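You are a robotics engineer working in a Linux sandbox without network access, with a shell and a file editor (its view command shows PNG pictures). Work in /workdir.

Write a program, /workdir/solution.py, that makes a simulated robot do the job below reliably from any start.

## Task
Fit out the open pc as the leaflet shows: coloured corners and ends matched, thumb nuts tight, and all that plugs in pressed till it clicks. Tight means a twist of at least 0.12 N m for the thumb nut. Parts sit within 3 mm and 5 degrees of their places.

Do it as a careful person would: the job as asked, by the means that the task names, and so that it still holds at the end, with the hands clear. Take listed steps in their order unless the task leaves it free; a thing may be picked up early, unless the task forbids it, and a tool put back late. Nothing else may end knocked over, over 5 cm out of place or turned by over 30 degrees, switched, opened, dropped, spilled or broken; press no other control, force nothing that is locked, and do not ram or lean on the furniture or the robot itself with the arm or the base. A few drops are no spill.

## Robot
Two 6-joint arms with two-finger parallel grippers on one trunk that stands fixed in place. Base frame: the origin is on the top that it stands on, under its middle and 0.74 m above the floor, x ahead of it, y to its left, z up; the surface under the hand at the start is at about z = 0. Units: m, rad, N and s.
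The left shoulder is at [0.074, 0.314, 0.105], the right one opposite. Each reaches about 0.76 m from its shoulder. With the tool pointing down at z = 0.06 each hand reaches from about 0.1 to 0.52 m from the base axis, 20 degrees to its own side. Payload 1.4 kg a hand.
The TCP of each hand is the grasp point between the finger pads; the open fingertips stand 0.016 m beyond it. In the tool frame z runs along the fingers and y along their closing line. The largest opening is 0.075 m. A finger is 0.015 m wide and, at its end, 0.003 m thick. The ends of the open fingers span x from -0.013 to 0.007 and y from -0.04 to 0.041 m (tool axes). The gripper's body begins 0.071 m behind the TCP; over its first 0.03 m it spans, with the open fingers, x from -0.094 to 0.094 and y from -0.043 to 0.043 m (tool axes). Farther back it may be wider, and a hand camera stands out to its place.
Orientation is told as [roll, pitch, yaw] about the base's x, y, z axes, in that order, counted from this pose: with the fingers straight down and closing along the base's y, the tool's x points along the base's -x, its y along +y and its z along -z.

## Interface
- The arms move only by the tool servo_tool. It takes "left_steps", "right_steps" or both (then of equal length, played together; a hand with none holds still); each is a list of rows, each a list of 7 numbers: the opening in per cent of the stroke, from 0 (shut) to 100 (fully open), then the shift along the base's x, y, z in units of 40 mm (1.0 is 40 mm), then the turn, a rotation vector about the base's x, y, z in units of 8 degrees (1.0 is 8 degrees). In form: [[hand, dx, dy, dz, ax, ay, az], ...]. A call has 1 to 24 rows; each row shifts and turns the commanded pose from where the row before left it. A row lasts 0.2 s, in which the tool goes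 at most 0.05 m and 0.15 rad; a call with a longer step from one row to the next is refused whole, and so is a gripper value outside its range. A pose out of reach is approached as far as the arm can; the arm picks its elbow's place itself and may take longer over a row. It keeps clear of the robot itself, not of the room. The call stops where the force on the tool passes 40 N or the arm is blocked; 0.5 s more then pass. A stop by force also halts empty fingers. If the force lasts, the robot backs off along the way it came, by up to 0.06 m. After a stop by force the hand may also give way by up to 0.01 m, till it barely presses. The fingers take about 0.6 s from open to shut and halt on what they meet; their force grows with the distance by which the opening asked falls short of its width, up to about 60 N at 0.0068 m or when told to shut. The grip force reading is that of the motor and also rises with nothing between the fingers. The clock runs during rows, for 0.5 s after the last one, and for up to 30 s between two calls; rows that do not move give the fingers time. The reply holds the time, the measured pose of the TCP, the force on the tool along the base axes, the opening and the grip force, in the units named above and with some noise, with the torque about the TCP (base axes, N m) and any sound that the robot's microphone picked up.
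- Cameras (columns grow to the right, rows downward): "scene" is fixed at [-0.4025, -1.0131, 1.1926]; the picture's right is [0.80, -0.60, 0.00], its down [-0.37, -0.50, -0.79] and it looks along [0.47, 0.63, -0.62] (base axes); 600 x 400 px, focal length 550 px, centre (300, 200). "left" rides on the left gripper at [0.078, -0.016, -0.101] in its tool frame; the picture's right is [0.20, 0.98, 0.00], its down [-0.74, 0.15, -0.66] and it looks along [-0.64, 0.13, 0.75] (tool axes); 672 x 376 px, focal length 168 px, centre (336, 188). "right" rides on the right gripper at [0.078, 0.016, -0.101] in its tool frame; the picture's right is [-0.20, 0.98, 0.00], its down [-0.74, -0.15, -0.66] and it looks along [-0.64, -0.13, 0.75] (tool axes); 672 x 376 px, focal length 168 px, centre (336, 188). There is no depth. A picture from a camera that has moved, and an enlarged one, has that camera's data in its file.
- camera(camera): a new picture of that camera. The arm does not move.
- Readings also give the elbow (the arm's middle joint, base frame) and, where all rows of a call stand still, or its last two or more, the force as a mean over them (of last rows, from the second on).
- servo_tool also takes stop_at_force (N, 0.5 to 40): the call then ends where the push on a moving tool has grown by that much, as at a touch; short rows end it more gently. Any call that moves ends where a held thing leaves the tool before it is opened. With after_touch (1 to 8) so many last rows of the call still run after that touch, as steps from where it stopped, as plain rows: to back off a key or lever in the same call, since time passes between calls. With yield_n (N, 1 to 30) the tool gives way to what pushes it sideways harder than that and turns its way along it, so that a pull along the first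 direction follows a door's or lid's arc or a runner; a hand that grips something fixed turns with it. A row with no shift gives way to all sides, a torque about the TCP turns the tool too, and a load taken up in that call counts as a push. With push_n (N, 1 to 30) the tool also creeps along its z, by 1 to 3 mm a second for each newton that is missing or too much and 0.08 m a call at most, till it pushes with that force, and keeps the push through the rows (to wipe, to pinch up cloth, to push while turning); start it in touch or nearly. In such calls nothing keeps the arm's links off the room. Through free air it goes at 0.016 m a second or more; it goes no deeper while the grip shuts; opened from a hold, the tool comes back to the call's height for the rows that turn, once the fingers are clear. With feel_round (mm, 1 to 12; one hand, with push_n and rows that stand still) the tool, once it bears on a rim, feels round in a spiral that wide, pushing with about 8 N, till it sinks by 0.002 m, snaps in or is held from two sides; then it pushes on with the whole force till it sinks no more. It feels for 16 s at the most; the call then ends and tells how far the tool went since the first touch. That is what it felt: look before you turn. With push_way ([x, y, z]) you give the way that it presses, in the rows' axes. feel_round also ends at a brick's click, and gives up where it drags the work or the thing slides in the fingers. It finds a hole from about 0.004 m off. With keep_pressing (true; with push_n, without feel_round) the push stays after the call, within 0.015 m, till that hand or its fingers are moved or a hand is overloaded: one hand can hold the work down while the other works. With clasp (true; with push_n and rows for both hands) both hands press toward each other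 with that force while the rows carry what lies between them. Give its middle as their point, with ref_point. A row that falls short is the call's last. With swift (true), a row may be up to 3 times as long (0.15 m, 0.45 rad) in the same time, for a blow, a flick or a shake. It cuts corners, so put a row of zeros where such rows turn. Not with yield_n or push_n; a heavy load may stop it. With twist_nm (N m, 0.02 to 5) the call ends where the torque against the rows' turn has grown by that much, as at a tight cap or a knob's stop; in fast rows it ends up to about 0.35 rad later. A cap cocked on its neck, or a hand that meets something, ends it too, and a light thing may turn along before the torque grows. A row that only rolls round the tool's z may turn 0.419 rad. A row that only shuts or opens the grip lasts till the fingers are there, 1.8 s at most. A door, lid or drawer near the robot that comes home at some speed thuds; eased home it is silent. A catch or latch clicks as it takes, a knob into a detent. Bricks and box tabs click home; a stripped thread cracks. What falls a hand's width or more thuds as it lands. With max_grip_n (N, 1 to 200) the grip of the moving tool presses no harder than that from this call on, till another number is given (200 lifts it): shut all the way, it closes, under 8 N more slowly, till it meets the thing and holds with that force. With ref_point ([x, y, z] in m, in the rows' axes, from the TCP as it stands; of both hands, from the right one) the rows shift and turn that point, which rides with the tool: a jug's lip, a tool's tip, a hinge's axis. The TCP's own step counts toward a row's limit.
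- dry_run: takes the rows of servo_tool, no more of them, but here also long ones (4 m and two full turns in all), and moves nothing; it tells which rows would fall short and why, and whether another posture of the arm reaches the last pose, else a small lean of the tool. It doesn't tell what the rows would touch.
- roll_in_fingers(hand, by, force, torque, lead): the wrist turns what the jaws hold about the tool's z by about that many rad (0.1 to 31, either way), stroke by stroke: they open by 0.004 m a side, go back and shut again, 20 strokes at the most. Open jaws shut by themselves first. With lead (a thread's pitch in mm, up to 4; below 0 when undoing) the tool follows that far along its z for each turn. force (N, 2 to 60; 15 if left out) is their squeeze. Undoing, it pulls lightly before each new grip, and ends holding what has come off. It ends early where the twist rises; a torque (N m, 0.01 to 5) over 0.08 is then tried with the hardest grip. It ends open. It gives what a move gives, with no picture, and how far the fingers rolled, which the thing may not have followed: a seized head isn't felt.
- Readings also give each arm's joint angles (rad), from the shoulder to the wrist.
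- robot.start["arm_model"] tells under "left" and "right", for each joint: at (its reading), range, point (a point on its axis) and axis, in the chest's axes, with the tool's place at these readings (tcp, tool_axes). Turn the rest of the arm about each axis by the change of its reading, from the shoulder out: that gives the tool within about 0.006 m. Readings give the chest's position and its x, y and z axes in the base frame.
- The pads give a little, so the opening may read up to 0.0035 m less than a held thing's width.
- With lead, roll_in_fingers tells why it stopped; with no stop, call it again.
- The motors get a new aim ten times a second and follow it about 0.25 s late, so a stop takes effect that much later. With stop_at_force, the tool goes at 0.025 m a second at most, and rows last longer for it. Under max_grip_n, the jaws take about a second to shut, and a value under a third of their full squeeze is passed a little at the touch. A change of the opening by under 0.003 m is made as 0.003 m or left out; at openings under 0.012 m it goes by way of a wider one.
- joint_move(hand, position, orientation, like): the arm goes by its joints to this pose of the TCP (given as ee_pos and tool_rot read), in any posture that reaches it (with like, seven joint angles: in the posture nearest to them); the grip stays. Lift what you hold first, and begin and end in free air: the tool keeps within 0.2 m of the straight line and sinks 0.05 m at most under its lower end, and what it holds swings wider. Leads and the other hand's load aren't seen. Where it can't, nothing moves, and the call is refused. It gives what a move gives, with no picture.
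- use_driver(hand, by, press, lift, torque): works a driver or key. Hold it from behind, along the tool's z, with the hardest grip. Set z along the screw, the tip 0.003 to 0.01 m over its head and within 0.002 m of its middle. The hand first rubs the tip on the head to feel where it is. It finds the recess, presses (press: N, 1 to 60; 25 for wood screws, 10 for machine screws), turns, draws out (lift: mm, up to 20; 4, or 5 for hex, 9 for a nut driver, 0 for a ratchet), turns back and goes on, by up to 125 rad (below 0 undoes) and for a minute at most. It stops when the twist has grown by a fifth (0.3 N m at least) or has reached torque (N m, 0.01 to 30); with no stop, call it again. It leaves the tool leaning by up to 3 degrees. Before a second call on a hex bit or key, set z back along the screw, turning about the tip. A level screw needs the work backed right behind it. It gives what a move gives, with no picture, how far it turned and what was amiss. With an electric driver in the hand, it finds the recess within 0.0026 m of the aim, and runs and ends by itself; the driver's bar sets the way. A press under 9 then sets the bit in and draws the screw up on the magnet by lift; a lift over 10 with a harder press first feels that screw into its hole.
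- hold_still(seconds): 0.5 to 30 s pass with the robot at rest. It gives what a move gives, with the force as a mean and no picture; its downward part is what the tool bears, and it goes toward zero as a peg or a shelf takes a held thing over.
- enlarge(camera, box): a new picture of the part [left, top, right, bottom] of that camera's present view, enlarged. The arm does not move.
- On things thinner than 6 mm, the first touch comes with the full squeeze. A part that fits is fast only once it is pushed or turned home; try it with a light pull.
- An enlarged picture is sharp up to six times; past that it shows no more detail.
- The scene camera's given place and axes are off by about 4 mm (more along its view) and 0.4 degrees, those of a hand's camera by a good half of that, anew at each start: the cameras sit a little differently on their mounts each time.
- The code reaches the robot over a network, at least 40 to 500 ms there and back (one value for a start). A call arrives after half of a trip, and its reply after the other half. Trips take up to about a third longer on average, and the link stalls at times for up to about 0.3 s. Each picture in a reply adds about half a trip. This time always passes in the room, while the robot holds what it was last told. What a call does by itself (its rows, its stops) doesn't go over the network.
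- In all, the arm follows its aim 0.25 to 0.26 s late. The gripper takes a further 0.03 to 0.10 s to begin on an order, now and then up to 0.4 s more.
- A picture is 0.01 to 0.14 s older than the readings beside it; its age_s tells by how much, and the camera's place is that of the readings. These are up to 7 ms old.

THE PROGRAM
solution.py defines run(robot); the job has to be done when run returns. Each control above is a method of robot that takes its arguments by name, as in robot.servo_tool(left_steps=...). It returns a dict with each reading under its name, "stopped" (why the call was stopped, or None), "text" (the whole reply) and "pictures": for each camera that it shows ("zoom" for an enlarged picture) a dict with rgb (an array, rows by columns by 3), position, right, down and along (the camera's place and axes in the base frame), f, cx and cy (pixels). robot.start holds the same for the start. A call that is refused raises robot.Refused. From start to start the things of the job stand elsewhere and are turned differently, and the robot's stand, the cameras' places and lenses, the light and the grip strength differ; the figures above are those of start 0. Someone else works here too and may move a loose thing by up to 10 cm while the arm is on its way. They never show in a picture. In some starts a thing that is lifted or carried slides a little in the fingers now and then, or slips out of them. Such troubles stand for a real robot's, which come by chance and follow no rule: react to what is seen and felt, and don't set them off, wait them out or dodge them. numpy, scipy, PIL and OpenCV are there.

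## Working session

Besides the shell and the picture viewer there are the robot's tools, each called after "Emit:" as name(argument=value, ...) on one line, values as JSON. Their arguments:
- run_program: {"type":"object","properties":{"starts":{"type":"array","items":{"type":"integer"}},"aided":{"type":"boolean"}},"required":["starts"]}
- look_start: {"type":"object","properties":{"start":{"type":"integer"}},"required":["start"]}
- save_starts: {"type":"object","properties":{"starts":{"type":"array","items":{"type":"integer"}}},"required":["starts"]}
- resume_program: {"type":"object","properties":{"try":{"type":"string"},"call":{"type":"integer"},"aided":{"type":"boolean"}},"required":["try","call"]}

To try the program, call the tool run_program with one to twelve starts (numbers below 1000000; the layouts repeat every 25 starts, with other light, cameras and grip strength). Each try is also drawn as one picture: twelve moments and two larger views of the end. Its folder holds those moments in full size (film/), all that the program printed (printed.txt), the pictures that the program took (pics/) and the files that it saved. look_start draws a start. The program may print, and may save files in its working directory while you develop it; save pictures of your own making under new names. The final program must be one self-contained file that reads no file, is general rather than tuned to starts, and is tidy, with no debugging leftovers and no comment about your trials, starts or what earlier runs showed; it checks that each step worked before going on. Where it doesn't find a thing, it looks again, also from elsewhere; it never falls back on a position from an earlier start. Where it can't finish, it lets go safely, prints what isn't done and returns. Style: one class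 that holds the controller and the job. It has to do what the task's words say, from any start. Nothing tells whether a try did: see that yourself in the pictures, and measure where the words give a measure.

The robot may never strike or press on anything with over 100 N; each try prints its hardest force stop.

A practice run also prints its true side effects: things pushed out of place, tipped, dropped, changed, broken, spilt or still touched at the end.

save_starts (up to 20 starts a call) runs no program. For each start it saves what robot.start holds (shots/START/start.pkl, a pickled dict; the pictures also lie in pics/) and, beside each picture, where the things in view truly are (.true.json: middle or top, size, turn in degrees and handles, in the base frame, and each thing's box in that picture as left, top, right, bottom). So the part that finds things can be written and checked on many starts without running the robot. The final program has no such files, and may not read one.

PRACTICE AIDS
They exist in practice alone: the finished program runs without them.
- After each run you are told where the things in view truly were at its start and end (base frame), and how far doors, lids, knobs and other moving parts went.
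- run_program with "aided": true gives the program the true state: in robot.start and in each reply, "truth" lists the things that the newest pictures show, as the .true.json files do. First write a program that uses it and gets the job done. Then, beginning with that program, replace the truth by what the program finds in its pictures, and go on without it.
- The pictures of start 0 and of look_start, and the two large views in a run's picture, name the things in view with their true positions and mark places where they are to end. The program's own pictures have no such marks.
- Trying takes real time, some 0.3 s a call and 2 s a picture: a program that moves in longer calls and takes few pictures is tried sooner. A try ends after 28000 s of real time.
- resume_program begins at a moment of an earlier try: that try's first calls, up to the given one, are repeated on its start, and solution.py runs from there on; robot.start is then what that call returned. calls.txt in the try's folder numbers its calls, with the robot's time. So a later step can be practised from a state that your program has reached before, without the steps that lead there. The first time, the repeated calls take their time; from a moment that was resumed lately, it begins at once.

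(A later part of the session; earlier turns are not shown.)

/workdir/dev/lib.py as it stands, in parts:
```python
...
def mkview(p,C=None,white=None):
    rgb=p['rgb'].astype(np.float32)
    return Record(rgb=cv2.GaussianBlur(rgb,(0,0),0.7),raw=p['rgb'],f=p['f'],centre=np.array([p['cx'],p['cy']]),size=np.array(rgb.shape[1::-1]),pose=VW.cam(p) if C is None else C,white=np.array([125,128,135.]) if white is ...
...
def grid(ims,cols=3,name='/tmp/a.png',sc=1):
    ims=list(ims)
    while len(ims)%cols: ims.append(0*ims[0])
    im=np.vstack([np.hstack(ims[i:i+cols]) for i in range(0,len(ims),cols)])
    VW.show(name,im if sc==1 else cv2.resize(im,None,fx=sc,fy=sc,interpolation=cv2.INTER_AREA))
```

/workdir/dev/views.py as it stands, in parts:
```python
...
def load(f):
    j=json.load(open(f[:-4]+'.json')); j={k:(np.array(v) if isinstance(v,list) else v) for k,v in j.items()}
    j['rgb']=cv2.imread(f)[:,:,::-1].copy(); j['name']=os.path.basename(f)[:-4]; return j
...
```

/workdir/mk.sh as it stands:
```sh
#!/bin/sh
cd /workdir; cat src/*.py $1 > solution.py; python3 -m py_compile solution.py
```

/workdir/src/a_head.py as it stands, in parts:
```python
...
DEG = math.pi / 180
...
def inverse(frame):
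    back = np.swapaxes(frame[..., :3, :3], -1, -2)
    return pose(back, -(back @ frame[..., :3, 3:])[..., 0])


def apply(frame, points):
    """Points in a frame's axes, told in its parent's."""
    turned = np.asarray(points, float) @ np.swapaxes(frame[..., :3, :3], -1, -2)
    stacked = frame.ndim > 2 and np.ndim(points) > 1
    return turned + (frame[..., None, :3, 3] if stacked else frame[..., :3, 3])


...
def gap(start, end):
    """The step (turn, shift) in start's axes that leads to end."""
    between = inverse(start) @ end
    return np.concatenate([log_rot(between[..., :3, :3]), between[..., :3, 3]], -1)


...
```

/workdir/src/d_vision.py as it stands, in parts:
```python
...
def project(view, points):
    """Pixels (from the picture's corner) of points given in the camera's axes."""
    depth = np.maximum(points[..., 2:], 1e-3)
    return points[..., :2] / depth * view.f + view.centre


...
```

```bash
cd /workdir && cat src/g_robot.py src/h_calib.py exp/s1.py dev/mk.sh
```

```text
# ---------------------------------------------------------------- the job

class Trouble(Exception):
    """A step did not go as planned."""


class Assembler:
    """Drives both arms, keeps track of the things on the table and fits the parts into the PC."""

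    def __init__(self, robot):
        self.robot = robot
        self.random = np.random.default_rng(0)
        self.arms = [Record(name=name, side=side, offsets=np.zeros(6), play=np.zeros(6), load=None, opening=STROKE,
                            joints=unchain(side, read_pose(robot.start, name)), white=None)
                     for name, side in (("left", 1), ("right", -1))]
        self.note(robot.start)
        for arm in self.arms:
            arm.aim = read_pose(robot.start, arm.name)
            arm.given_mount = arm.mount = inverse(arm.aim) @ camera_pose(robot.start["pictures"][arm.name])
        self.stand = np.eye(4)
        self.pc = Record(shape=pc_shape(), pose=None)
        self.things = []
        self.ground = np.zeros(MAP_SIZE, np.float32)
        self.levels = None

    # ------------------------------------------------------------ where the arms are

    def note(self, reply):
        """Takes in the readings of a reply."""
        for arm in self.arms:
            joints = unchain(arm.side, read_pose(reply, arm.name))
            arm.play = np.clip(arm.play - (joints - arm.joints), -PLAY, PLAY)
            arm.joints = joints
            arm.width = reply[arm.name + "_gripper_width"]
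            arm.force = np.array(reply[arm.name + "_wrist_force"])
            arm.torque = np.array(reply[arm.name + "_ft_torque"])
        return reply

    def other(self, arm):
        return self.arms[arm is self.arms[0]]

    def links(self, arm, joints):
        """Where the arm truly is at these readings."""
        joints = joints + arm.offsets
        links = chain(arm.side, joints + sag(arm.side, joints))
        return Record(tool=self.stand @ links.tool, points=apply(self.stand, links.points))

    def tool(self, arm):
        return self.links(arm, arm.joints + arm.play).tool

    def solve(self, arm, tool):
        """The readings at which the tool truly has this pose."""
        joints = unchain(arm.side, inverse(self.stand) @ tool)
        return joints - sag(arm.side, joints) - arm.offsets

    def reach(self, arm, joints):
        return np.minimum(leeway(joints), leeway(joints + arm.offsets))

    def scene(self, without=()):
        """The shapes and poses of all that is known to rest on the table or in the PC."""
        held = [arm.load.part for arm in self.arms if arm.load]
        return [(thing.shape, thing.pose) for thing in [self.pc] + self.things
                if thing.pose is not None and not any(thing is t for t in [*without, *held])]

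    def chart(self, *without):
        self.levels = relief(self.scene(without), self.ground)

    def room(self, arm, joints, opening, load=None, company=True):
        """The least distance of the arm and its load from all else, at each row of joints."""
        links = self.links(arm, joints)
        hand = hand_skin(arm.side)
        points = apply(links.tool, hand.points + hand.opens * opening)
        room = (room_over(self.levels, points, np.where(hand.room > 0, 1, 2.5)) - hand.room).min(-1)
        _, upper, elbow, pitch, wrist, _ = np.moveaxis(links.points[..., None, :], -3, 0)
        limbs = np.concatenate([elbow + k * (pitch - elbow) for k in np.linspace(0, 1, 6)] + [wrist], -2)
        room = np.minimum(room, room_over(self.levels, limbs).min(-1) - 0.04)
        rough = points[..., hand.room > 3 * MM, :]
        if load:
            carried = apply(links.tool @ load.pose, load.part.shape.skin)
            room = np.minimum(room, room_over(self.levels, carried).min(-1))
            rough = np.concatenate([rough, carried], -2)
        room = np.minimum(room, room_along(upper, elbow, rough).min(-1) - 0.04)
        if company:
            room = np.minimum(room, self.room_from(self.other(arm), np.concatenate([points, rough], -2), limbs))
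        return room

    def room_from(self, arm, points, limbs):
        """The least distance of each row of points, and of limbs around them, from this arm."""
        links = self.links(arm, arm.joints)
        joints = np.r_[links.points[1:5], [apply(links.tool, [-0.044, 0, -0.1])]]
        bones = list(zip(joints, joints[1:]))
        room = np.min([room_along(a, b, limbs).min(-1) - 0.09 for a, b in bones]
                      + [room_along(a, b, points[..., ::5, :]).min(-1) - 0.055 for a, b in bones[:3]], 0)
        near = length(points[:, 0] - links.tool[:3, 3]) < 0.35
        if near.any():
            local = apply(inverse(links.tool), points[near])
            beside = room_beside(hand_solids(arm.side, round(arm.width, 3)), local)
            if arm.load:
                beside = np.minimum(beside, room_beside(arm.load.part.shape.bulk, apply(inverse(arm.load.pose), local)))
            room[near] = np.minimum(room[near], beside.min(-1))
        return room

    # ------------------------------------------------------------ moving

    def send(self, arm, aims, rest=0, **options):
        """Commands these read poses, a row each; gives the reply of the last call."""
        aims = np.concatenate([[arm.aim], aims, np.repeat([aims[-1] if len(aims) else arm.aim], rest, 0)])
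        turns = log_rot(aims[1:, :3, :3] @ np.swapaxes(aims[:-1, :3, :3], 1, 2)) / (8 * DEG)
        shifts = np.diff(aims[:, :3, 3], axis=0) / 0.04
        rows = np.c_[np.full(len(turns), arm.opening / STROKE * 100), shifts, turns]
        for first in range(0, len(rows), 24):
            batch = aims[first:first + 25]
            reply = self.note(self.robot.servo_tool(**{arm.name + "_steps": rows[first:first + 24].tolist()}, **options))
            reply["short"] = any("out of reach" in key for key in reply)
            arm.aim = batch[-1]
            if reply["stopped"] or reply["short"]:
                arm.aim = chain(arm.side, arm.joints).tool
                break
        return reply

    def glide(self, arm, waypoints, pace=1.0, rest=0, **options):
        """Moves through these joint angles, easing in and out."""
        corners = np.r_[[unchain(arm.side, arm.aim)], waypoints]
        dense = np.concatenate([np.linspace(a, b, 20, endpoint=False) for a, b in zip(corners, corners[1:])]
                               + [corners[-1:]])
        tools = chain(arm.side, dense).tool
        steps = gap(tools[:-1], tools[1:])
        effort = np.r_[0, np.cumsum(np.maximum(length(steps[:, :3]) / 0.135, length(steps[:, 3:]) / 0.045) + 1e-9)]
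        count = max(1, math.ceil(effort[-1] / pace + min(1.5, effort[-1])))
        speeds = np.minimum(1, np.minimum(np.arange(count) + 0.8, count - np.arange(count) - 0.3) / 2)
        speeds = np.minimum(speeds * effort[-1] / speeds.sum(), 1)
        marks = np.cumsum(speeds)
        if marks[-1] < effort[-1] - 1e-6:
            marks = np.linspace(0, effort[-1], count + 1)[1:]
        joints = np.stack([np.interp(marks, effort, column) for column in dense.T], -1)
        reply = self.send(arm, chain(arm.side, joints).tool, rest, **options)
        if reply["short"] or (reply["stopped"] and not options):
            raise Trouble(f"the {arm.name} arm was held up: {reply['stopped'] or 'out of reach'}")
        return reply

    def anchor(self, arm):
        """Sets the command to where the hand is, in free air, so that it is known from here on."""
        here = chain(arm.side, arm.joints).tool
        angles = Rotation.from_matrix(here[:3, :3] @ DOWNWARD).as_euler("xyz")
        try:
            self.note(self.robot.joint_move(hand=arm.name, position=here[:3, 3].tolist(), orientation=angles.tolist(),
                                            like=np.insert(arm.joints, 2, 0).tolist()))
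            arm.aim = here
        except self.robot.Refused:
            pass

    def route(self, arm, goal):
        """Waypoints from here to these joint angles that keep the arm clear, or None."""
        start, opening = arm.joints, max(arm.opening, arm.width) if not arm.load else arm.width
        ends = self.room(arm, np.array([start, goal]), opening, arm.load)
        tips = chain(arm.side, np.array([start, goal])).tool[:, :3, 3]

        def clear(a, b):
            joints = np.linspace(a, b, int(np.abs((b - a) * [2, 2, 2, 1.5, 1, 0.6]).max() / 0.07) + 3)
            away = length(chain(arm.side, joints).tool[:, None, :3, 3] - tips)
            needed = np.minimum(0.022, (ends - 2 * MM + 0.2 * away).min(1))
            return self.reach(arm, b) > min(0.01, self.reach(arm, goal) - 1e-3) and (
                self.room(arm, joints, opening, arm.load) >= needed).all()

        if clear(start, goal):
            return [goal]
        lifts = [np.array([0, -up, back, -0.3 * back, 0, 0]) for up, back in ((0.15, 0), (0.3, 0.15), (0.45, 0.4))]
        lifts += [self.random.normal([0, -0.3, 0.1, -0.2, 0, 0], [0.15, 0.2, 0.3, 0.2, 0.2, 0.1]) for _ in range(14)]
        leaving, arriving = [start], [goal]
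        for lift in lifts:
            if clear(start, start + lift):
                leaving.append(start + lift)
                for via in arriving:
                    if clear(start + lift, via):
                        return [start + lift, via, goal]
            if self.reach(arm, goal + lift) > 0.01 and clear(goal + lift, goal):
                arriving.append(goal + lift)
                for via in leaving:
                    if clear(via, goal + lift):
                        return [via, goal + lift, goal]
        return None

    def travel(self, arm, goal, rest=0):
        waypoints = self.route(arm, goal)
        if waypoints is None:
            raise Trouble(f"no clear way for the {arm.name} arm")
        self.glide(arm, waypoints, rest=rest)

    def posture(self, arm, heading, radius, height, tilt):
        """Joint angles with the hand at this radius and heading (outward is positive) from its shoulder."""
        turn = spin(Z, arm.side * heading)
        place = shoulder(arm.side) * [1, 1, 0] + turn @ [radius, 0, height]
        return unchain(arm.side, pose(turn @ spin(Y, -tilt) @ DOWNWARD, place))

    def park(self, arm):
        goal = self.posture(arm, 0.7, 0.18, 0.24, 0.45)
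        if np.abs(goal - arm.joints).max() > 0.1:
            self.travel(arm, goal)

    def grip(self, arm, opening, **options):
        arm.opening = float(np.clip(opening, 0, STROKE))
        return self.send(arm, np.zeros((0, 4, 4)), 1, **options)

    # ------------------------------------------------------------ looking

    def picture(self, arm, middle, zoom):
        """An enlarged picture from this hand, around a pixel of its whole view."""
        whole = self.robot.start["pictures"][arm.name]
        size = np.array(whole["rgb"].shape[1::-1])
        half = size / 2 / np.clip(zoom, 1.01, 6)
        middle = np.clip(middle, half + 0.01, size - half - 0.01)
        shot = self.robot.enlarge(camera=arm.name, box=[*(middle - half), *(middle + half)])["pictures"]["zoom"]
        joints = unchain(arm.side, camera_pose(shot) @ inverse(arm.given_mount)) + arm.play
        tool = self.links(arm, joints).tool
        return Record(arm=arm, joints=joints, tool=tool, pose=tool @ arm.mount, opening=round(arm.width, 4),
                      rgb=cv2.GaussianBlur(np.asarray(shot["rgb"], np.uint8), (0, 0), 0.7), white=arm.white,
                      f=shot["f"], centre=np.array([shot["cx"], shot["cy"]]), size=size)

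    def lens(self, arm):
        whole = self.robot.start["pictures"][arm.name]
        return Record(f=whole["f"], centre=np.array([whole["cx"], whole["cy"]]),
                      size=np.array(whole["rgb"].shape[1::-1]))

    def look_at(self, arm, points, spare=0.0):
        """A picture from this hand that holds these points, with some m to spare around them."""
        lens = self.lens(arm)
        local = apply(inverse(self.tool(arm) @ arm.mount), points)
        pixels = np.clip(project(lens, local), 0, lens.size)
        extent = np.ptp(pixels, axis=0) + 2 * spare * lens.f / np.median(local[:, Z])
        return self.picture(arm, (pixels.min(0) + pixels.max(0)) / 2, (lens.size / np.maximum(extent, 1)).min())

    def viewpoints(self, arm, target, distances, count=600):
        """Joint angles, spread at random, from which the hand's camera sees the target past its fingers."""
        draw = lambda low, high: self.random.uniform(low, high, count)
        heading, rise = draw(-math.pi, math.pi), np.arcsin(draw(0.35, 1))
        ray = -np.stack([np.cos(rise) * np.cos(heading), np.cos(rise) * np.sin(heading), np.sin(rise)], -1)
        in_camera = axes_from([0, -0.55, 1], [0, 1, 0])
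        turn = axes_from(ray, self.random.normal(size=(count, 3))) @ in_camera.T
        joints = self.solve(arm, pose(turn, target - ray * draw(*distances)[:, None]) @ inverse(arm.mount))
        return joints[(self.reach(arm, joints) > 0.08) & (np.abs(joints[:, 4] - math.pi / 2) < 0.8)]

    # ------------------------------------------------------------ getting to know the robot and the room

    def wake(self):
        """Lifts both hands away from the table and learns how their cameras sit and see."""
        self.ground = relief([(fixtures_shape(), np.eye(4))], self.ground)[..., 0] * np.float32(1e-4)
        self.chart()
        for arm in self.arms:
            ready = self.posture(arm, 0, 0.24, 0.24, 0.45)
            self.glide(arm, [arm.joints + [0, -0.3, 0.2, 0, 0, 0], ready])
            self.anchor(arm)
            self.note(self.robot.hold_still(seconds=1.0))
            whole = self.robot.camera(camera=arm.name)["pictures"][arm.name]
            arm.given_mount = arm.mount = inverse(chain(arm.side, arm.joints).tool) @ camera_pose(whole)
        return [view for arm in self.arms for view in self.sweep(arm, 0.24, 0.24, 0.45, (0.6, -0.1, -0.8))]

    def sweep(self, arm, radius, height, tilt, headings):
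        """Pictures of the table from a ring of postures."""
        views = []
        for heading in headings:
            goal = self.posture(arm, heading, radius, height, tilt)
            if self.room(arm, goal[None], arm.opening)[0] > 0.03 and self.route(arm, goal):
                self.travel(arm, goal, rest=1)
                size = self.lens(arm).size
                views += [self.picture(arm, size * [column, 0.25], 2) for column in (0.28, 0.72)]
        self.park(arm)
        return views

    def find_pc(self, views):
        """Finds the PC roughly, from its large green board."""
        boards = []
        for view in views:
            tone = tones(view.rgb, view.white)
            green = cv2.morphologyEx(np.uint8((tone[..., 1] < -0.25) & (tone[..., 2] < -0.12)), cv2.MORPH_CLOSE,
                                     np.ones((7, 7)))
            rows, columns = np.nonzero(green[::4, ::4])
            boards.append(on_level(view, 4.0 * np.c_[columns, rows], 0.012))
        cells = np.int32((np.concatenate(boards)[:, :2] - MAP_LOW) / 0.01)
        cells = cells[(cells >= 0).all(1) & (cells < MAP_SIZE // 5).all(1)]
        seen = np.zeros(MAP_SIZE // 5, np.float32)
        seen[cells[:, 0], cells[:, 1]] = 1
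        crowd = cv2.GaussianBlur(cv2.blur(seen, (19, 19)), (0, 0), 2)
        middle = np.r_[MAP_LOW + (np.array(np.unravel_index(crowd.argmax(), crowd.shape)) + 0.5) * 0.01, 0]
        best = Record(found=0)
        for heading in (0, 0.2, -0.2, 0.4, -0.4, 0.6, -0.6):
            guess = pose(spin(Z, heading), middle - spin(Z, heading) @ [0, 0.04, 0])
            for view in sorted(views, key=lambda v: -shown(v, apply(guess, self.pc.shape.skin)))[:3]:
                result = fit([view], self.pc.shape, guess, doubt(3, 14), self.fingers(view), rounds=5)
                best = max(best, result, key=lambda r: r.found)
            if best.found > 0.3:
                self.pc.pose = pose(spin(Z, math.atan2(best.pose[1, 0], best.pose[0, 0])), best.pose[:3, 3] * [1, 1, 0])
                return
        raise Trouble("the PC was not found")

    def fingers(self, view):
        return [(fingers_shape(view.opening), view.tool)]

    def calibrate(self):
        """Looks at the PC from all round to learn how far the readings are off."""
        keep_off = (body(box("any", (-400, 125), (-1000, 1000), (0, 90)) + box("any", (125, 500), (-1000, 1000), (0, 400))),
                    self.pc.pose)
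        self.levels = relief([keep_off], self.ground)
        sightings, tips = [], []
        for arm in self.arms:
            distance = length(self.pc.pose[:3, 3] - shoulder(arm.side))
            options = self.viewpoints(arm, self.pc.pose[:3, 3], (0.18, max(0.3, distance - 0.1)), 4000)[:200]
            options = options[self.room(arm, options, arm.opening) > 0.03]
            chosen = [options[0]]
            while len(chosen) < 10:
                spread = length((options[:, None] - np.array(chosen)) * [2.5, 2, 1.5, 1.5, 1.5, 0.6]).min(1)
                chosen.append(options[spread.argmax()])
            while chosen:
                goal = chosen.pop(np.abs(np.array(chosen) - arm.joints).max(1).argmin())
                if self.route(arm, goal) is None:
                    continue
                self.travel(arm, goal, rest=2)
                view = self.look_at(arm, apply(self.pc.pose, 0.8 * self.pc.shape.skin))
                result = fit([view], self.pc.shape, self.pc.pose, doubt(2.5, 10), self.fingers(view), 6, 700)
                if result.found > 0.25:
                    sightings.append((view, inverse(view.pose) @ result.pose, result.information))
                if len(chosen) % 3 == 0:
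                    tips.append(self.look_at(arm, apply(self.tool(arm), [[0, y, 0] for y in (-0.045, 0.045)]), 0.012))
                if len(sightings) > 1:
                    self.adjust(sightings, tips if not chosen else [])
            self.park(arm)
        self.adjust(sightings, tips)
        if min(sum(view.arm is arm for view, *_ in sightings) for arm in self.arms) < 5:
            raise Trouble("the PC could not be seen well enough")
        self.chart()

    def adjust(self, sightings, tips):
        """Fits the stand's lean, the PC's place, the joints' offsets and the cameras' mounts to what was seen."""
        mounts = []
        for arm in self.arms:
            own = [Record(**{**vars(view), "pose": arm.given_mount}) for view in tips if view.arm is arm]
            result = fit(own, fingers_shape(round(arm.width, 4)), np.eye(4), doubt(0.3, 2.5), rounds=5)
            if result.found > 0.2:
                mounts.append((arm, inverse(arm.given_mount) @ result.pose, root(result.information, doubt(0.3, 0.3))))
        weights = [root(information, doubt(0.05, 0.25)) for *_, information in sightings]
        start = self.pc.pose
        spreads = np.r_[0.015, 0.015, 0.004, 0.1, 0.05, 0.05, np.tile([0.04] * 6 + [0.004] * 3 + [0.0025] * 3, 2)]

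        def misfit(values):
            self.stand = pose(exp_rot([*values[:2], 0]), [0, 0, values[2]])
            self.pc.pose = start @ pose(spin(Z, values[3]), [*values[4:6], 0])
            out = [values / spreads]
            for arm, own in zip(self.arms, values[6:].reshape(2, 12)):
                arm.offsets, arm.mount = own[:6], nudged(arm.given_mount, own[6:])
                mine = [k for k, (view, *_) in enumerate(sightings) if view.arm is arm]
                if mine:
                    tools = self.links(arm, np.array([sightings[k][0].joints for k in mine])).tool
                    steps = gap(tools @ arm.mount @ np.array([sightings[k][1] for k in mine]), self.pc.pose)
                    out += [weights[k] @ step for k, step in zip(mine, steps)]
            return np.concatenate(out + [weight @ gap(arm.mount @ seen, np.eye(4)) for arm, seen, weight in mounts])

        self.misfit = misfit(least_squares(misfit, 0 * spreads, x_scale=spreads, loss="soft_l1", f_scale=3, max_nfev=30).x)


def run(robot):
    import pickle,time
    a=Assembler(robot); log=[]; truth={}
    pic=a.picture
    def picture(arm,m,z):
        v=pic(arm,m,z); log.append(v); v.tag=a.tag; return v
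    a.picture=picture
    en=robot.enlarge
    class R:
        def __getattr__(s,k): return getattr(robot,k)
        def enlarge(s,**k):
            r=en(**k)
            for t in (r.get('truth') or []):
                for kk in [kk for kk in truth if kk[0]==t['name'] and np.linalg.norm(np.subtract(kk[1],t['centre']))<0.01]: del truth[kk]
                truth[(t['name'],tuple(t['centre']))]=t
            return r
    a.robot=R()
    try:
        a.tag='first'; views=a.wake()
        for arm in a.arms: arm.white=table_colour([v for v in views if v.arm is arm])
        for v in views: v.white=v.arm.white
        a.find_pc(views); a.tag='calib'; a.calibrate()
        print('pc',a.pc.pose[:2,3].round(4),round(math.degrees(a.pc.pose[1,0]),2),'stand',(gap(np.eye(4),a.stand)*1e3).round(1),'rms',a.misfit[30:].std().round(2),len(a.misfit),[arm.white for arm in a.arms],time.process_time())
        keep=(body(box('any',(135,500),(-1000,1000),(0,300))),a.pc.pose)
        a.levels=relief([keep],a.ground)
        for arm in a.arms:
            a.tag='near'; a.sweep(arm,0.17,0.2,0.25,(1.4,0.5,-0.4,-1.2))
            a.tag='far'; a.sweep(arm,0.36,0.22,0.55,(1.1,0.4,-0.3,-0.9))
        a.tag='close'; a.levels=relief([keep,(body(box('any',(-400,500),(-1000,1000),(0,80))),a.pc.pose)],a.ground); done=set()
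        for (n,c),t in list(truth.items()):
            if 'key' in n or 'pad' in n or n=='open pc' or n in done: continue
            done.add(n); arm=a.arms[c[1]<0]; a.park(a.other(arm))
            o=a.viewpoints(arm,np.array(c),(0.17,0.26),1500)[:60]; o=o[a.room(arm,o,arm.opening)>0.02]
            if len(o)<3: continue
            eye=(a.links(arm,o).tool@arm.mount)[:,:3,3]; ch=[int(np.abs(o-arm.joints).max(1).argmin())]
            for k in range(2): ch.append(int(length(eye[:,None]-eye[ch]).min(1).argmax()))
            for k in ch:
                if a.route(arm,o[k]) is None: continue
                a.travel(arm,o[k],rest=2); a.tag='close '+n; a.look_at(arm,np.array([c]),length(np.array(t['size']))/2+0.006)
    finally:
        out=[]
        for v in log:
            tool=a.links(v.arm,v.joints).tool; out.append(dict(tag=v.tag,hand=v.arm.name,joints=v.joints,tool=tool,pose=tool@v.arm.mount,opening=v.opening,white=v.arm.white))
        pickle.dump(dict(views=out,truth=list(truth.values()),pc=a.pc.pose,stand=a.stand,arms=[(arm.offsets,arm.mount,arm.given_mount) for arm in a.arms]),open('log.pkl','wb'))cat: dev/mk.sh: No such file or directory
```

```bash
cd /workdir && cat mk.sh dev/lib.py dev/views.py dev/mont.py dev/pf.py dev/t.py; ls runs/012_start14; cat runs/012_start14/printed.txt; cat shots/14/pics/*scene*.true.json | head -c 5000
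```

```text
#!/bin/sh
cd /workdir; cat src/*.py $1 > solution.py; python3 -m py_compile solution.py
import glob,sys,pickle,json,os
for f in sorted(glob.glob('/workdir/src/[a-f]_*.py')): exec(compile(open(f).read(),f,'exec'))
rot_x,rot_y,rot_z=[functools.partial(spin,k) for k in range(3)]; HANDS=('left','right')
sys.path.insert(0,'/workdir/dev')
import views as VW
np.set_printoptions(precision=2,suppress=True,linewidth=170)
def mkview(p,C=None,white=None):
    rgb=p['rgb'].astype(np.float32)
    return Record(rgb=cv2.GaussianBlur(rgb,(0,0),0.7),raw=p['rgb'],f=p['f'],centre=np.array([p['cx'],p['cy']]),size=np.array(rgb.shape[1::-1]),pose=VW.cam(p) if C is None else C,white=np.array([125,128,135.]) if white is None else np.array(white,float),name=p.get('name'))
def draw(view,scene,most=3000,im=None,gamma=0.7,spacing=3):
    im=(255*(view.raw/255.)**gamma).astype(np.uint8) if im is None else im
    sc=[(s,inverse(view.pose)@f) for s,f in scene]
    m=outline(view,sc,most,spacing)
    for p in m.pixels: im[int(p[1]),int(p[0])]=(255,0,255)
    return im
def sig(r,t): return np.diag(np.r_[np.ones(3)*r*DEG,np.ones(3)*t*MM]**2)
def fitdims(make,items,iters=4,reach=8,verbose=True,s0=1.5,fixpose=False):
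    """items: list of [views, pose, others]; fits plane offsets + poses; prints suggested boxes"""
    shape=make()
    base=[s for s in shape.solids]; 
    # parameters per solid: scale/shift in the 3 axes (6 numbers: lo/hi offsets)
    lo=np.array([s.points.min(0) for s in base]); hi=np.array([s.points.max(0) for s in base]); lo0,hi0=lo.copy(),hi.copy()
    for it in range(iters):
        sol=[hull(PAINT_NAMES[s.paint],(lo[k]+(s.points-lo0[k])/(hi0[k]-lo0[k])*(hi[k]-lo[k]))/MM) for k,s in enumerate(base)]
        shape=body(sol); S=len(sol); N=6*S+6*len(items); J=[];O=[];Mr=[]
        for n,(vs,P,others) in enumerate(items):
            for v in vs:
                sc=[(s,inverse(v.pose)@f) for s,f in [(shape,P)]+list(others)]
                m=outline(v,sc,4000,4)
                if len(m.edge)<3: continue
                mo=edge_motion(v,sc[0][1],m); o,me=find_edges(v,m,reach if it<2 else 5,4)
                k=shape.owner[m.edge]; t=(m.local-lo[k])/(hi[k]-lo[k]); j=np.zeros((len(k),N)); r=np.arange(len(k))
                for a in range(3): j[r,6*k+a]=mo[:,3+a]*(1-t[:,a]); j[r,6*k+3+a]=mo[:,3+a]*t[:,a]
                j[:,6*S+6*n:6*S+6*n+6]=mo; J.append(j);O.append(o);Mr.append(me)
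        J=np.vstack(J);O=np.vstack(O);Mr=np.vstack(Mr)
        pr=np.r_[np.ones(6*S)/(s0*MM)**2*10,np.tile(1/np.diag(sig(3,5))*(1e8 if fixpose else 1),len(items))]; drift=np.r_[np.c_[lo-lo0,hi-hi0].ravel(),np.zeros(6*len(items))]
        x=np.zeros(N); w=3.0 if it<2 else 1.5
        for _ in range(8):
            miss=O-(J@x)[:,None]; pull=Mr*np.exp(-.5*(miss/w)**2); tot=pull.sum(1)+.12
            H=(J.T*(pull.sum(1)/tot/w**2))@J; x+=np.linalg.solve(H+np.diag(pr),J.T@((pull*miss).sum(1)/tot/w**2)-pr*(x+drift)); w=max(.8*w,1)
        d=x[:6*S].reshape(S,6); lo+=d[:,:3]; hi+=d[:,3:]; hi=np.maximum(hi,lo+0.1*MM)
        for n,itm in enumerate(items): itm[1]=nudged(itm[1],x[6*S+6*n:6*S+6*n+6])
    info=np.diag(H)[:6*S].reshape(S,6); print('found',(Mr*np.exp(-.5*(miss/1.5)**2)).max(1).mean())
    if verbose:
      for k,s in enumerate(base):
        f=lambda a,b,c: ('%.1f'%(a/MM)+('[%+.1f]'%((a-b)/MM) if abs(a-b)>.25*MM else '')) if c>1/(0.2*MM)**2 else '?'
        print(k,PAINT_NAMES[s.paint],' '.join('(%s,%s)'%(f(lo[k,a],lo0[k,a],info[k,a]),f(hi[k,a],hi0[k,a],info[k,3+a])) for a in range(3)))
    return shape
def fitparams(make,x0,items,iters=6,reach=10,s0=1.5,verbose=True):
    """make(x,item)->shape; items: Records with views,pose,others,spread(6x6),guess"""
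    names=list(x0); x=np.array([x0[k] for k in names],float); xs=x.copy(); n=len(x)
    for it in range(iters):
        J=[];O=[];Mr=[]; N=n+6*len(items); cache={}
        for m,I in enumerate(items):
            key=getattr(I,'key',None)
            if key not in cache:
                sh=make(Record(**dict(zip(names,x))),I)
                def ends(xx):
                    s2=make(Record(**dict(zip(names,xx))),I); return np.concatenate([b.points[a.edges[:,:2]] for a,b in zip(sh.solids,s2.solids)])
                cache[key]=sh,np.array([(ends(x+0.01*np.eye(n)[k])-sh.ends)/0.01 for k in range(n)])
            sh,dE=cache[key]; I.shape=sh
            for v in I.views:
                sc=[(s,inverse(v.pose)@f) for s,f in [(sh,I.pose)]+list(I.others)]
                mk=outline(v,sc,1500,4)
                if len(mk.edge)<3: continue
                mo=edge_motion(v,sc[0][1],mk); o,me=find_edges(v,mk,reach if it<iters-3 else 5,4)
                E=sh.ends[mk.edge]; t=(np.linalg.norm(mk.local-E[:,0],axis=1)/np.linalg.norm(E[:,1]-E[:,0],axis=1))[:,None]
                j=np.zeros((len(t),N)); j[:,:n]=np.einsum('knj,nj->nk',dE[:,mk.edge,0]*(1-t)+dE[:,mk.edge,1]*t,mo[:,3:]); j[:,n+6*m:n+6*m+6]=mo; J.append(j);O.append(o);Mr.append(me)
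        J=np.vstack(J);O=np.vstack(O);Mr=np.vstack(Mr)
        pr=np.r_[np.ones(n)/s0**2,np.concatenate([1/np.diag(I.spread) for I in items])]*10; drift=np.r_[x-xs,np.concatenate([gap(I.guess,I.pose) for I in items])]
        d=np.zeros(N); w=reach/2.5 if it<iters-3 else 1.5
        for _ in range(10):
            miss=O-(J@d)[:,None]; pull=Mr*np.exp(-.5*(miss/w)**2); tot=pull.sum(1)+.12
            H=(J.T*(pull.sum(1)/tot/w**2))@J; d+=np.linalg.solve(H+np.diag(pr),J.T@((pull*miss).sum(1)/tot/w**2)-pr*(d+drift)); w=max(.8*w,1)
        x+=d[:n]
        for m,I in enumerate(items): I.pose=nudged(I.pose,d[n+6*m:n+6*m+6])
    sd=np.sqrt(np.diag(np.linalg.inv(H+np.diag(pr)))[:n]*10)
    if verbose: print('found %.2f'%(Mr*np.exp(-.5*(miss/1.5)**2)).max(1).mean(),', '.join('%s=%.1f%s'%(k,a,'' if s<.3 else '(±%.1f)'%s) for k,a,s in zip(names,x,sd)))
    return dict(zip(names,x))
def grid(ims,cols=3,name='/tmp/a.png',sc=1):
    ims=list(ims)
    while len(ims)%cols: ims.append(0*ims[0])
    im=np.vstack([np.hstack(ims[i:i+cols]) for i in range(0,len(ims),cols)])
    VW.show(name,im if sc==1 else cv2.resize(im,None,fx=sc,fy=sc,interpolation=cv2.INTER_AREA))
import json,glob,os,cv2,numpy as np
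def load(f):
    j=json.load(open(f[:-4]+'.json')); j={k:(np.array(v) if isinstance(v,list) else v) for k,v in j.items()}
    j['rgb']=cv2.imread(f)[:,:,::-1].copy(); j['name']=os.path.basename(f)[:-4]; return j
def views(run,k=5):
    """full pictures with the zooms that follow pasted in, at k times"""
    out=[]
    for f in sorted(glob.glob(f'{run}/pics/*.png'),key=lambda f:int(os.path.basename(f).split('_')[0])):
        p=load(f)
        if 'zoom' not in f:
            H,W=p['rgb'].shape[:2]
            v=dict(p); v['rgb']=cv2.resize(p['rgb'],None,fx=k,fy=k,interpolation=cv2.INTER_CUBIC); v['f']=p['f']*k; v['cx']=p['cx']*k; v['cy']=p['cy']*k
            v['mask']=np.zeros((H*k,W*k),bool); out.append(v)
        else:
            v=out[-1]; s=v['f']/p['f']
            A=np.array([[s,0,v['cx']-s*p['cx']+0.5*s-0.5],[0,s,v['cy']-s*p['cy']+0.5*s-0.5]])
            sz=v['rgb'].shape[1::-1]
            w=cv2.warpAffine(p['rgb'],A,sz,flags=cv2.INTER_CUBIC); m=cv2.warpAffine(np.ones(p['rgb'].shape[:2],np.float32),A,sz)>0.999
            m=cv2.erode(m.astype(np.uint8),np.ones((3,3)))>0
            v['rgb'][m]=w[m]; v['mask']|=m
    return [v for v in out if v['mask'].any()]
def crop(v,pad=0):
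    ys,xs=np.nonzero(v['mask']); return v['rgb'][max(0,ys.min()-pad):ys.max()+pad,max(0,xs.min()-pad):xs.max()+pad][::-1,::-1]
def show(name,im): cv2.imwrite(name,np.ascontiguousarray(im[:,:,::-1]))
def cam(v):
    M=np.eye(4); M[:3,:3]=np.array([v['right'],v['down'],v['along']]).T; M[:3,3]=v['position']
    u,s,w=np.linalg.svd(M[:3,:3]); M[:3,:3]=u@w
    return M
def proj(v,X,C=None):
    C=cam(v) if C is None else C
    d=(np.asarray(X)-C[:3,3])@C[:3,:3]
    return np.stack([v['cx']+v['f']*d[...,0]/d[...,2]-0.5, v['cy']+v['f']*d[...,1]/d[...,2]-0.5],-1)
def rect(v,O,ex,ey,xr,yr,ppm=5,C=None,gamma=1.0,grid=10):
    """ortho picture of plane O+a*ex+b*ey (mm ranges); b runs downward"""
    a=xr[0]+(np.arange(int((xr[1]-xr[0])*ppm))+.5)/ppm; b=yr[0]+(np.arange(int((yr[1]-yr[0])*ppm))+.5)/ppm
    X=np.asarray(O)+a[None,:,None]*np.asarray(ex)/1000+b[:,None,None]*np.asarray(ey)/1000
    uv=proj(v,X,C).astype(np.float32); im=cv2.remap(v['rgb'],uv[...,0],uv[...,1],cv2.INTER_LINEAR)
    im=(255*(im/255.)**gamma).astype(np.uint8)
    if grid:
        ov=im.copy()
        for t in range(int(np.ceil(xr[0]/grid))*grid,int(xr[1])+1,grid):
            x=int((t-xr[0])*ppm); cv2.line(ov,(x,0),(x,im.shape[0]),(0,255,255) if t else (255,0,0),1); cv2.putText(im,str(t),(x+1,10),0,0.33,(255,255,0),1);cv2.putText(ov,str(t),(x+1,10),0,0.33,(255,255,0),1)
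        for t in range(int(np.ceil(yr[0]/grid))*grid,int(yr[1])+1,grid):
            y=int((t-yr[0])*ppm); cv2.line(ov,(0,y),(im.shape[1],y),(0,255,255) if t else (255,0,0),1); cv2.putText(im,str(t),(0,y-1),0,0.33,(255,255,0),1);cv2.putText(ov,str(t),(0,y-1),0,0.33,(255,255,0),1)
        im=cv2.addWeighted(im,0.75,ov,0.25,0)
    return im
import sys,cv2,numpy as np
# usage: mont.py out cols scale files...
out,cols,sc=sys.argv[1],int(sys.argv[2]),float(sys.argv[3])
ims=[]
for f in sys.argv[4:]:
    im=cv2.imread(f)
    if im.shape[:2]==(376,672): im=im[::-1,::-1].copy()
    im=cv2.resize(im,None,fx=sc,fy=sc,interpolation=cv2.INTER_AREA if sc<1 else cv2.INTER_CUBIC)
    cv2.putText(im,f.split('/')[-1][:-4],(4,14),0,0.45,(0,255,255),1); ims.append(im)
H=max(i.shape[0] for i in ims);W=max(i.shape[1] for i in ims)
ims=[cv2.copyMakeBorder(i,0,H-i.shape[0],0,W-i.shape[1],0) for i in ims]
while len(ims)%cols: ims.append(np.zeros_like(ims[0]))
cv2.imwrite(out,np.vstack([np.hstack(ims[i:i+cols]) for i in range(0,len(ims),cols)]))
exec(open('/workdir/dev/lib.py').read())
R8='/workdir/runs/008_start0/pics/%03d_zoom.png'
def P(x,y,z,yaw,R=None): return pose(rot_z(yaw*DEG)@(np.eye(3) if R is None else R),(x,y,z))
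def cen(shape,M):
    c=(shape.low+shape.high)/2; return M@pose(None,-c)
SETS=dict(processor=(processor_shape,P(.266,-.085,.0225,-4),[6,9,13]),
 large=(large_sink_shape,P(.41,-.112,.0175,0),[16,20,24]),
 casefan=(case_fan_shape,P(.254,-.191,.036,-94),[27,31,35]),
 supply=(supply_shape,P(.524,-.192,.0275,87),[38,42,46,71,75,78]),
 nut=(nut_shape,P(.42,-.264,.0075,101,rot_y(83*DEG)),[49,53,57]),
 small=(small_sink_shape,P(.383,-.207,.01,-1),[60,64,68]),
 fan=(cooler_fan_shape,P(.616,-.173,.0075,65),[71,75]),
 memory=(memory_shape,P(.256,.425,.029,-93),[83,87,91]),
 graphics=(graphics_shape,P(.352,.421,.043,-3),[94,98,102,105,119]),
 drive=(drive_shape,P(.4,.418,.046,-93),[109,112,116]),
 network=(network_shape,P(.573,.384,.0075,0,rot_z(98*DEG)@rot_y(-90*DEG)),[123,126,133]))
if __name__=='__main__':
  ims=[]
  for n in sys.argv[1:]:
    mk,M,ids=SETS[n]; sh=mk(); M=cen(sh,M); items=[]
    for i in ids:
        v=mkview(VW.load(R8%i),white=(125,122,124) if i<80 else (100,105,112))
        r=fit([v],sh,M,sig(2.5,7),rounds=4); items.append([[v],r.pose,[]]); print(n,i,round(r.found,2),gap(M,r.pose)*[57,57,57,1e3,1e3,1e3])
    s2=fitdims(mk,items,iters=6,reach=12)
    for (v,),p,_ in items[:4]: ims.append(draw(v,[(s2,p)],spacing=2)[::-1,::-1])
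  while len(ims)%3: ims.append(0*ims[0])
  VW.show('/tmp/a.png',np.vstack([np.hstack(ims[i:i+3]) for i in range(0,len(ims),3)]))
exec(open('/workdir/dev/lib.py').read())
import base as B,time
q=np.array([[.3,.2,1.5,1.0,1.3,.5],[-.3,.4,1.2,.7,1.9,-1.5]])
for h,s in (('left',1),('right',-1)):
    M=chain(s,q).tool; print(np.abs(M[1]-B.fk(h,q[1])).max(),np.abs(unchain(s,M)-q).max(),np.abs(unchain(s,M[0])-q[0]).max(),sag(s,q)*1e3)
t=time.time(); print(len(hand_skin(1).points),np.unique(hand_skin(1).room,return_counts=True),time.time()-t)
for r,z,t in ((.17,.2,.15),(.17,.2,.25),(.2,.2,.2),(.3,.24,.5),(.42,.22,.6)): print(unchain(1,pose(spin(Y,-t)@DOWNWARD,[.06+r,.3,z])))
calls.txt
film
film.png
log.pkl
pics
printed.txt
solution.py
pc [0.3541 0.385 ] 2.01 stand [ -0.8 -14.9   0.    0.    0.   -0.7] rms 1.25 162 [array([154., 151., 146.], dtype=float32), array([162., 153., 145.], dtype=float32)] 9.061069158
{"time_s": 0.0, "things": [{"name": "processor", "centre": [0.273, 0.132, 0.023], "size": [0.038, 0.038, 0.005], "yaw": -89.0, "tilt": 0, "foot_top_z": [0.02, 0.025], "box": [324, 156, 340, 168]}, {"name": "large heat sink", "centre": [0.122, 0.136, 0.018], "size": [0.09, 0.09, 0.035], "yaw": -18.0, "tilt": 0, "foot_top_z": [0.0, 0.035], "box": [373, 167, 398, 191]}, {"name": "power supply", "centre": [0.473, 0.12, 0.028], "size": [0.05, 0.085, 0.055], "yaw": -24.0, "tilt": 0, "foot_top_z": [0.0, 0.055], "box": [271, 123, 292, 150]}, {"name": "thumb nut", "centre": [0.109, 0.015, 0.008], "size": [0.017, 0.017, 0.038], "yaw": 2.0, "tilt": 83, "foot_top_z": [-0.003, 0.018], "box": [388, 155, 401, 161]}, {"name": "thumb nut", "centre": [0.158, 0.235, 0.008], "size": [0.017, 0.017, 0.038], "yaw": 56.0, "tilt": 83, "foot_top_z": [-0.006, 0.021], "box": [349, 194, 357, 207]}, {"name":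 "thumb nut", "centre": [0.396, 0.136, 0.008], "size": [0.017, 0.017, 0.038], "yaw": 92.0, "tilt": 83, "foot_top_z": [-0.003, 0.018], "box": [292, 148, 301, 159]}, {"name": "thumb nut", "centre": [0.151, 0.277, 0.008], "size": [0.017, 0.017, 0.038], "yaw": -119.0, "tilt": 83, "foot_top_z": [-0.006, 0.021], "box": [344, 206, 357, 218]}, {"name": "red cooler fan", "centre": [0.405, 0.004, 0.008], "size": [0.056, 0.056, 0.015], "yaw": 33.0, "tilt": 0, "foot_top_z": [0.0, 0.015], "box": [302, 120, 318, 135]}, {"name": "small heat sink", "centre": [0.534, 0.017, 0.01], "size": [0.03, 0.03, 0.02], "yaw": -4.0, "tilt": 0, "foot_top_z": [0.0, 0.02], "box": [269, 111, 281, 124]}, {"name": "memory module", "centre": [0.198, 0.72, 0.029], "size": [0.132, 0.007, 0.036], "yaw": -111.0, "tilt": 0, "foot_top_z": [0.011, 0.047], "box": [238, 311, 283, 354]}, {"name": "memory module", "centre": [0.239, 0.704, 0.029], "size": [0.132, 0.007, 0.036], "yaw": -111.0, "tilt": 0, "foot_top_z": [0.011, 0.047], "box": [226, 299, 271, 341]}, {"name": "graphics card", "centre": [0.511, 0.473, 0.008], "size": [0.133, 0.018, 0.065], "yaw": -90.0, "tilt": 90, "foot_top_z": [-0.001, 0.018], "box": [186, 197, 226, 240]}, {"name": "network card", "centre": [0.161, 0.433, 0.006], "size": [0.076, 0.018, 0.057], "yaw": -65.0, "tilt": 90, "foot_top_z": [-0.006, 0.018], "box": [315, 239, 337, 266]}, {"name": "disk drive", "centre": [0.373, 0.652, 0.046], "size": [0.1, 0.01, 0.075], "yaw": -111.0, "tilt": 0, "foot_top_z": [0.009, 0.083], "box": [193, 258, 231, 295]}, {"name": "disk drive", "centre": [0.416, 0.635, 0.046], "size": [0.1, 0.01, 0.075], "yaw": -111.0, "tilt": 0, "foot_top_z": [0.009, 0.083], "box": [182, 247, 220, 283]}, {"name": "number pad", "centre": [0.366, -0.29, 0.008], "size": [0.094, 0.13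, 0.016], "yaw": -90.0, "tilt": 0, "foot_top_z": [0.0, 0.016], "box": [335, 68, 376, 94]}]}
```

View /workdir/start0/pics/000_scene.png

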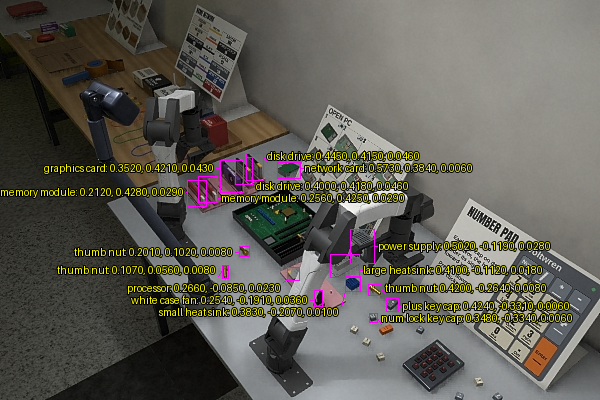

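```bash
cd /workdir && cat > dev/sv.py <<'EOF'
exec(open('/workdir/dev/lib.py').read())
def loadrun(run):
    L=pickle.load(open(run+'/log.pkl','rb'))
    fs=sorted(glob.glob(run+'/pics/*_zoom.png'),key=lambda f:int(os.path.basename(f).split('_')[0]))
    assert len(fs)==len(L['views']),(len(fs),len(L['views']))
    for f,v in zip(fs,L['views']): v['file']=f
    return L
def getview(d):
    p=VW.load(d['file']); v=mkview(p,d['pose'],d['white']); v.tool=d['tool']; v.opening=d['opening']; v.tag=d['tag']; v.hand=d['hand']; v.joints=d['joints']; v.rgb=v.rgb.astype(np.uint8)
    return v
EOF
cat > /tmp/t1.py <<'EOF'
exec(open('/workdir/dev/sv.py').read())
L=loadrun('/workdir/runs/012_start14')
print([ (i,v['tag'],v['hand'][0]) for i,v in enumerate(L['views'])])
for o,m,g in L['arms']: print(o/DEG, gap(g,m)*1e3)
ims=[]
for d in L['views']:
    if d['tag'] in('near','far'):
        v=getview(d); im=(255*(v.raw/255.)**.8).astype(np.uint8)
        for t in L['truth']:
            p=project(v,apply(inverse(v.pose),np.array([t['centre']])))[0]
            if (p>0).all() and (p<v.size).all(): cv2.circle(im,tuple(int(x) for x in p),4,(255,0,255),-1)
        ims.append(im[::-1,::-1])
print(len(ims))
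grid(ims[:16],4,'/tmp/a.png',.6); grid(ims[16:],4,'/tmp/b.png',.6)
EOF
python3 /tmp/t1.py
```

```text
[(0, 'first', 'l'), (1, 'first', 'l'), (2, 'first', 'l'), (3, 'first', 'l'), (4, 'first', 'l'), (5, 'first', 'l'), (6, 'first', 'r'), (7, 'first', 'r'), (8, 'first', 'r'), (9, 'first', 'r'), (10, 'first', 'r'), (11, 'first', 'r'), (12, 'calib', 'l'), (13, 'calib', 'l'), (14, 'calib', 'l'), (15, 'calib', 'l'), (16, 'calib', 'l'), (17, 'calib', 'l'), (18, 'calib', 'l'), (19, 'calib', 'l'), (20, 'calib', 'l'), (21, 'calib', 'l'), (22, 'calib', 'l'), (23, 'calib', 'l'), (24, 'calib', 'l'), (25, 'calib', 'l'), (26, 'calib', 'r'), (27, 'calib', 'r'), (28, 'calib', 'r'), (29, 'calib', 'r'), (30, 'calib', 'r'), (31, 'calib', 'r'), (32, 'calib', 'r'), (33, 'calib', 'r'), (34, 'calib', 'r'), (35, 'calib', 'r'), (36, 'calib', 'r'), (37, 'calib', 'r'), (38, 'calib', 'r'), (39, 'calib', 'r'), (40, 'near', 'l'), (41, 'near', 'l'), (42, 'near', 'l'), (43, 'near', 'l'), (44, 'near', 'l'), (45, 'near', 'l'), (46, 'near', 'l'), (47, 'near', 'l'), (48, 'far', 'l'), (49, 'far', 'l'), (50, 'far', 'l'), (51, 'far', 'l'), (52, 'far', 'l'), (53, 'far', 'l'), (54, 'far', 'l'), (55, 'far', 'l'), (56, 'near', 'r'), (57, 'near', 'r'), (58, 'near', 'r'), (59, 'near', 'r'), (60, 'near', 'r'), (61, 'near', 'r'), (62, 'near', 'r'), (63, 'near', 'r'), (64, 'far', 'r'), (65, 'far', 'r'), (66, 'far', 'r'), (67, 'far', 'r'), (68, 'far', 'r'), (69, 'far', 'r'), (70, 'far', 'r'), (71, 'far', 'r'), (72, 'close slotted foam holder', 'l'), (73, 'close slotted foam holder', 'l'), (74, 'close slotted foam holder', 'l'), (75, 'close pegged foam holder', 'l'), (76, 'close pegged foam holder', 'l'), (77, 'close pegged foam holder', 'l'), (78, 'close processor', 'l'), (79, 'close processor', 'l'), (80, 'close processor',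 'l'), (81, 'close large heat sink', 'l'), (82, 'close large heat sink', 'l'), (83, 'close large heat sink', 'l'), (84, 'close white case fan', 'l'), (85, 'close white case fan', 'l'), (86, 'close white case fan', 'l'), (87, 'close power supply', 'l'), (88, 'close power supply', 'l'), (89, 'close power supply', 'l'), (90, 'close thumb nut', 'l'), (91, 'close thumb nut', 'l'), (92, 'close thumb nut', 'l'), (93, 'close red cooler fan', 'l'), (94, 'close red cooler fan', 'l'), (95, 'close red cooler fan', 'l'), (96, 'close memory module', 'l'), (97, 'close memory module', 'l'), (98, 'close memory module', 'l'), (99, 'close disk drive', 'l'), (100, 'close disk drive', 'l'), (101, 'close disk drive', 'l')]
[-2.34  0.32  0.8   1.58  1.15 -0.73] [-0.44 -2.62  0.19 -3.4   0.29 -0.18]
[ 2.35  1.04 -0.53 -2.39  1.17  1.94] [-3.77  1.25  1.02  0.14 -1.51  1.23]
32
```

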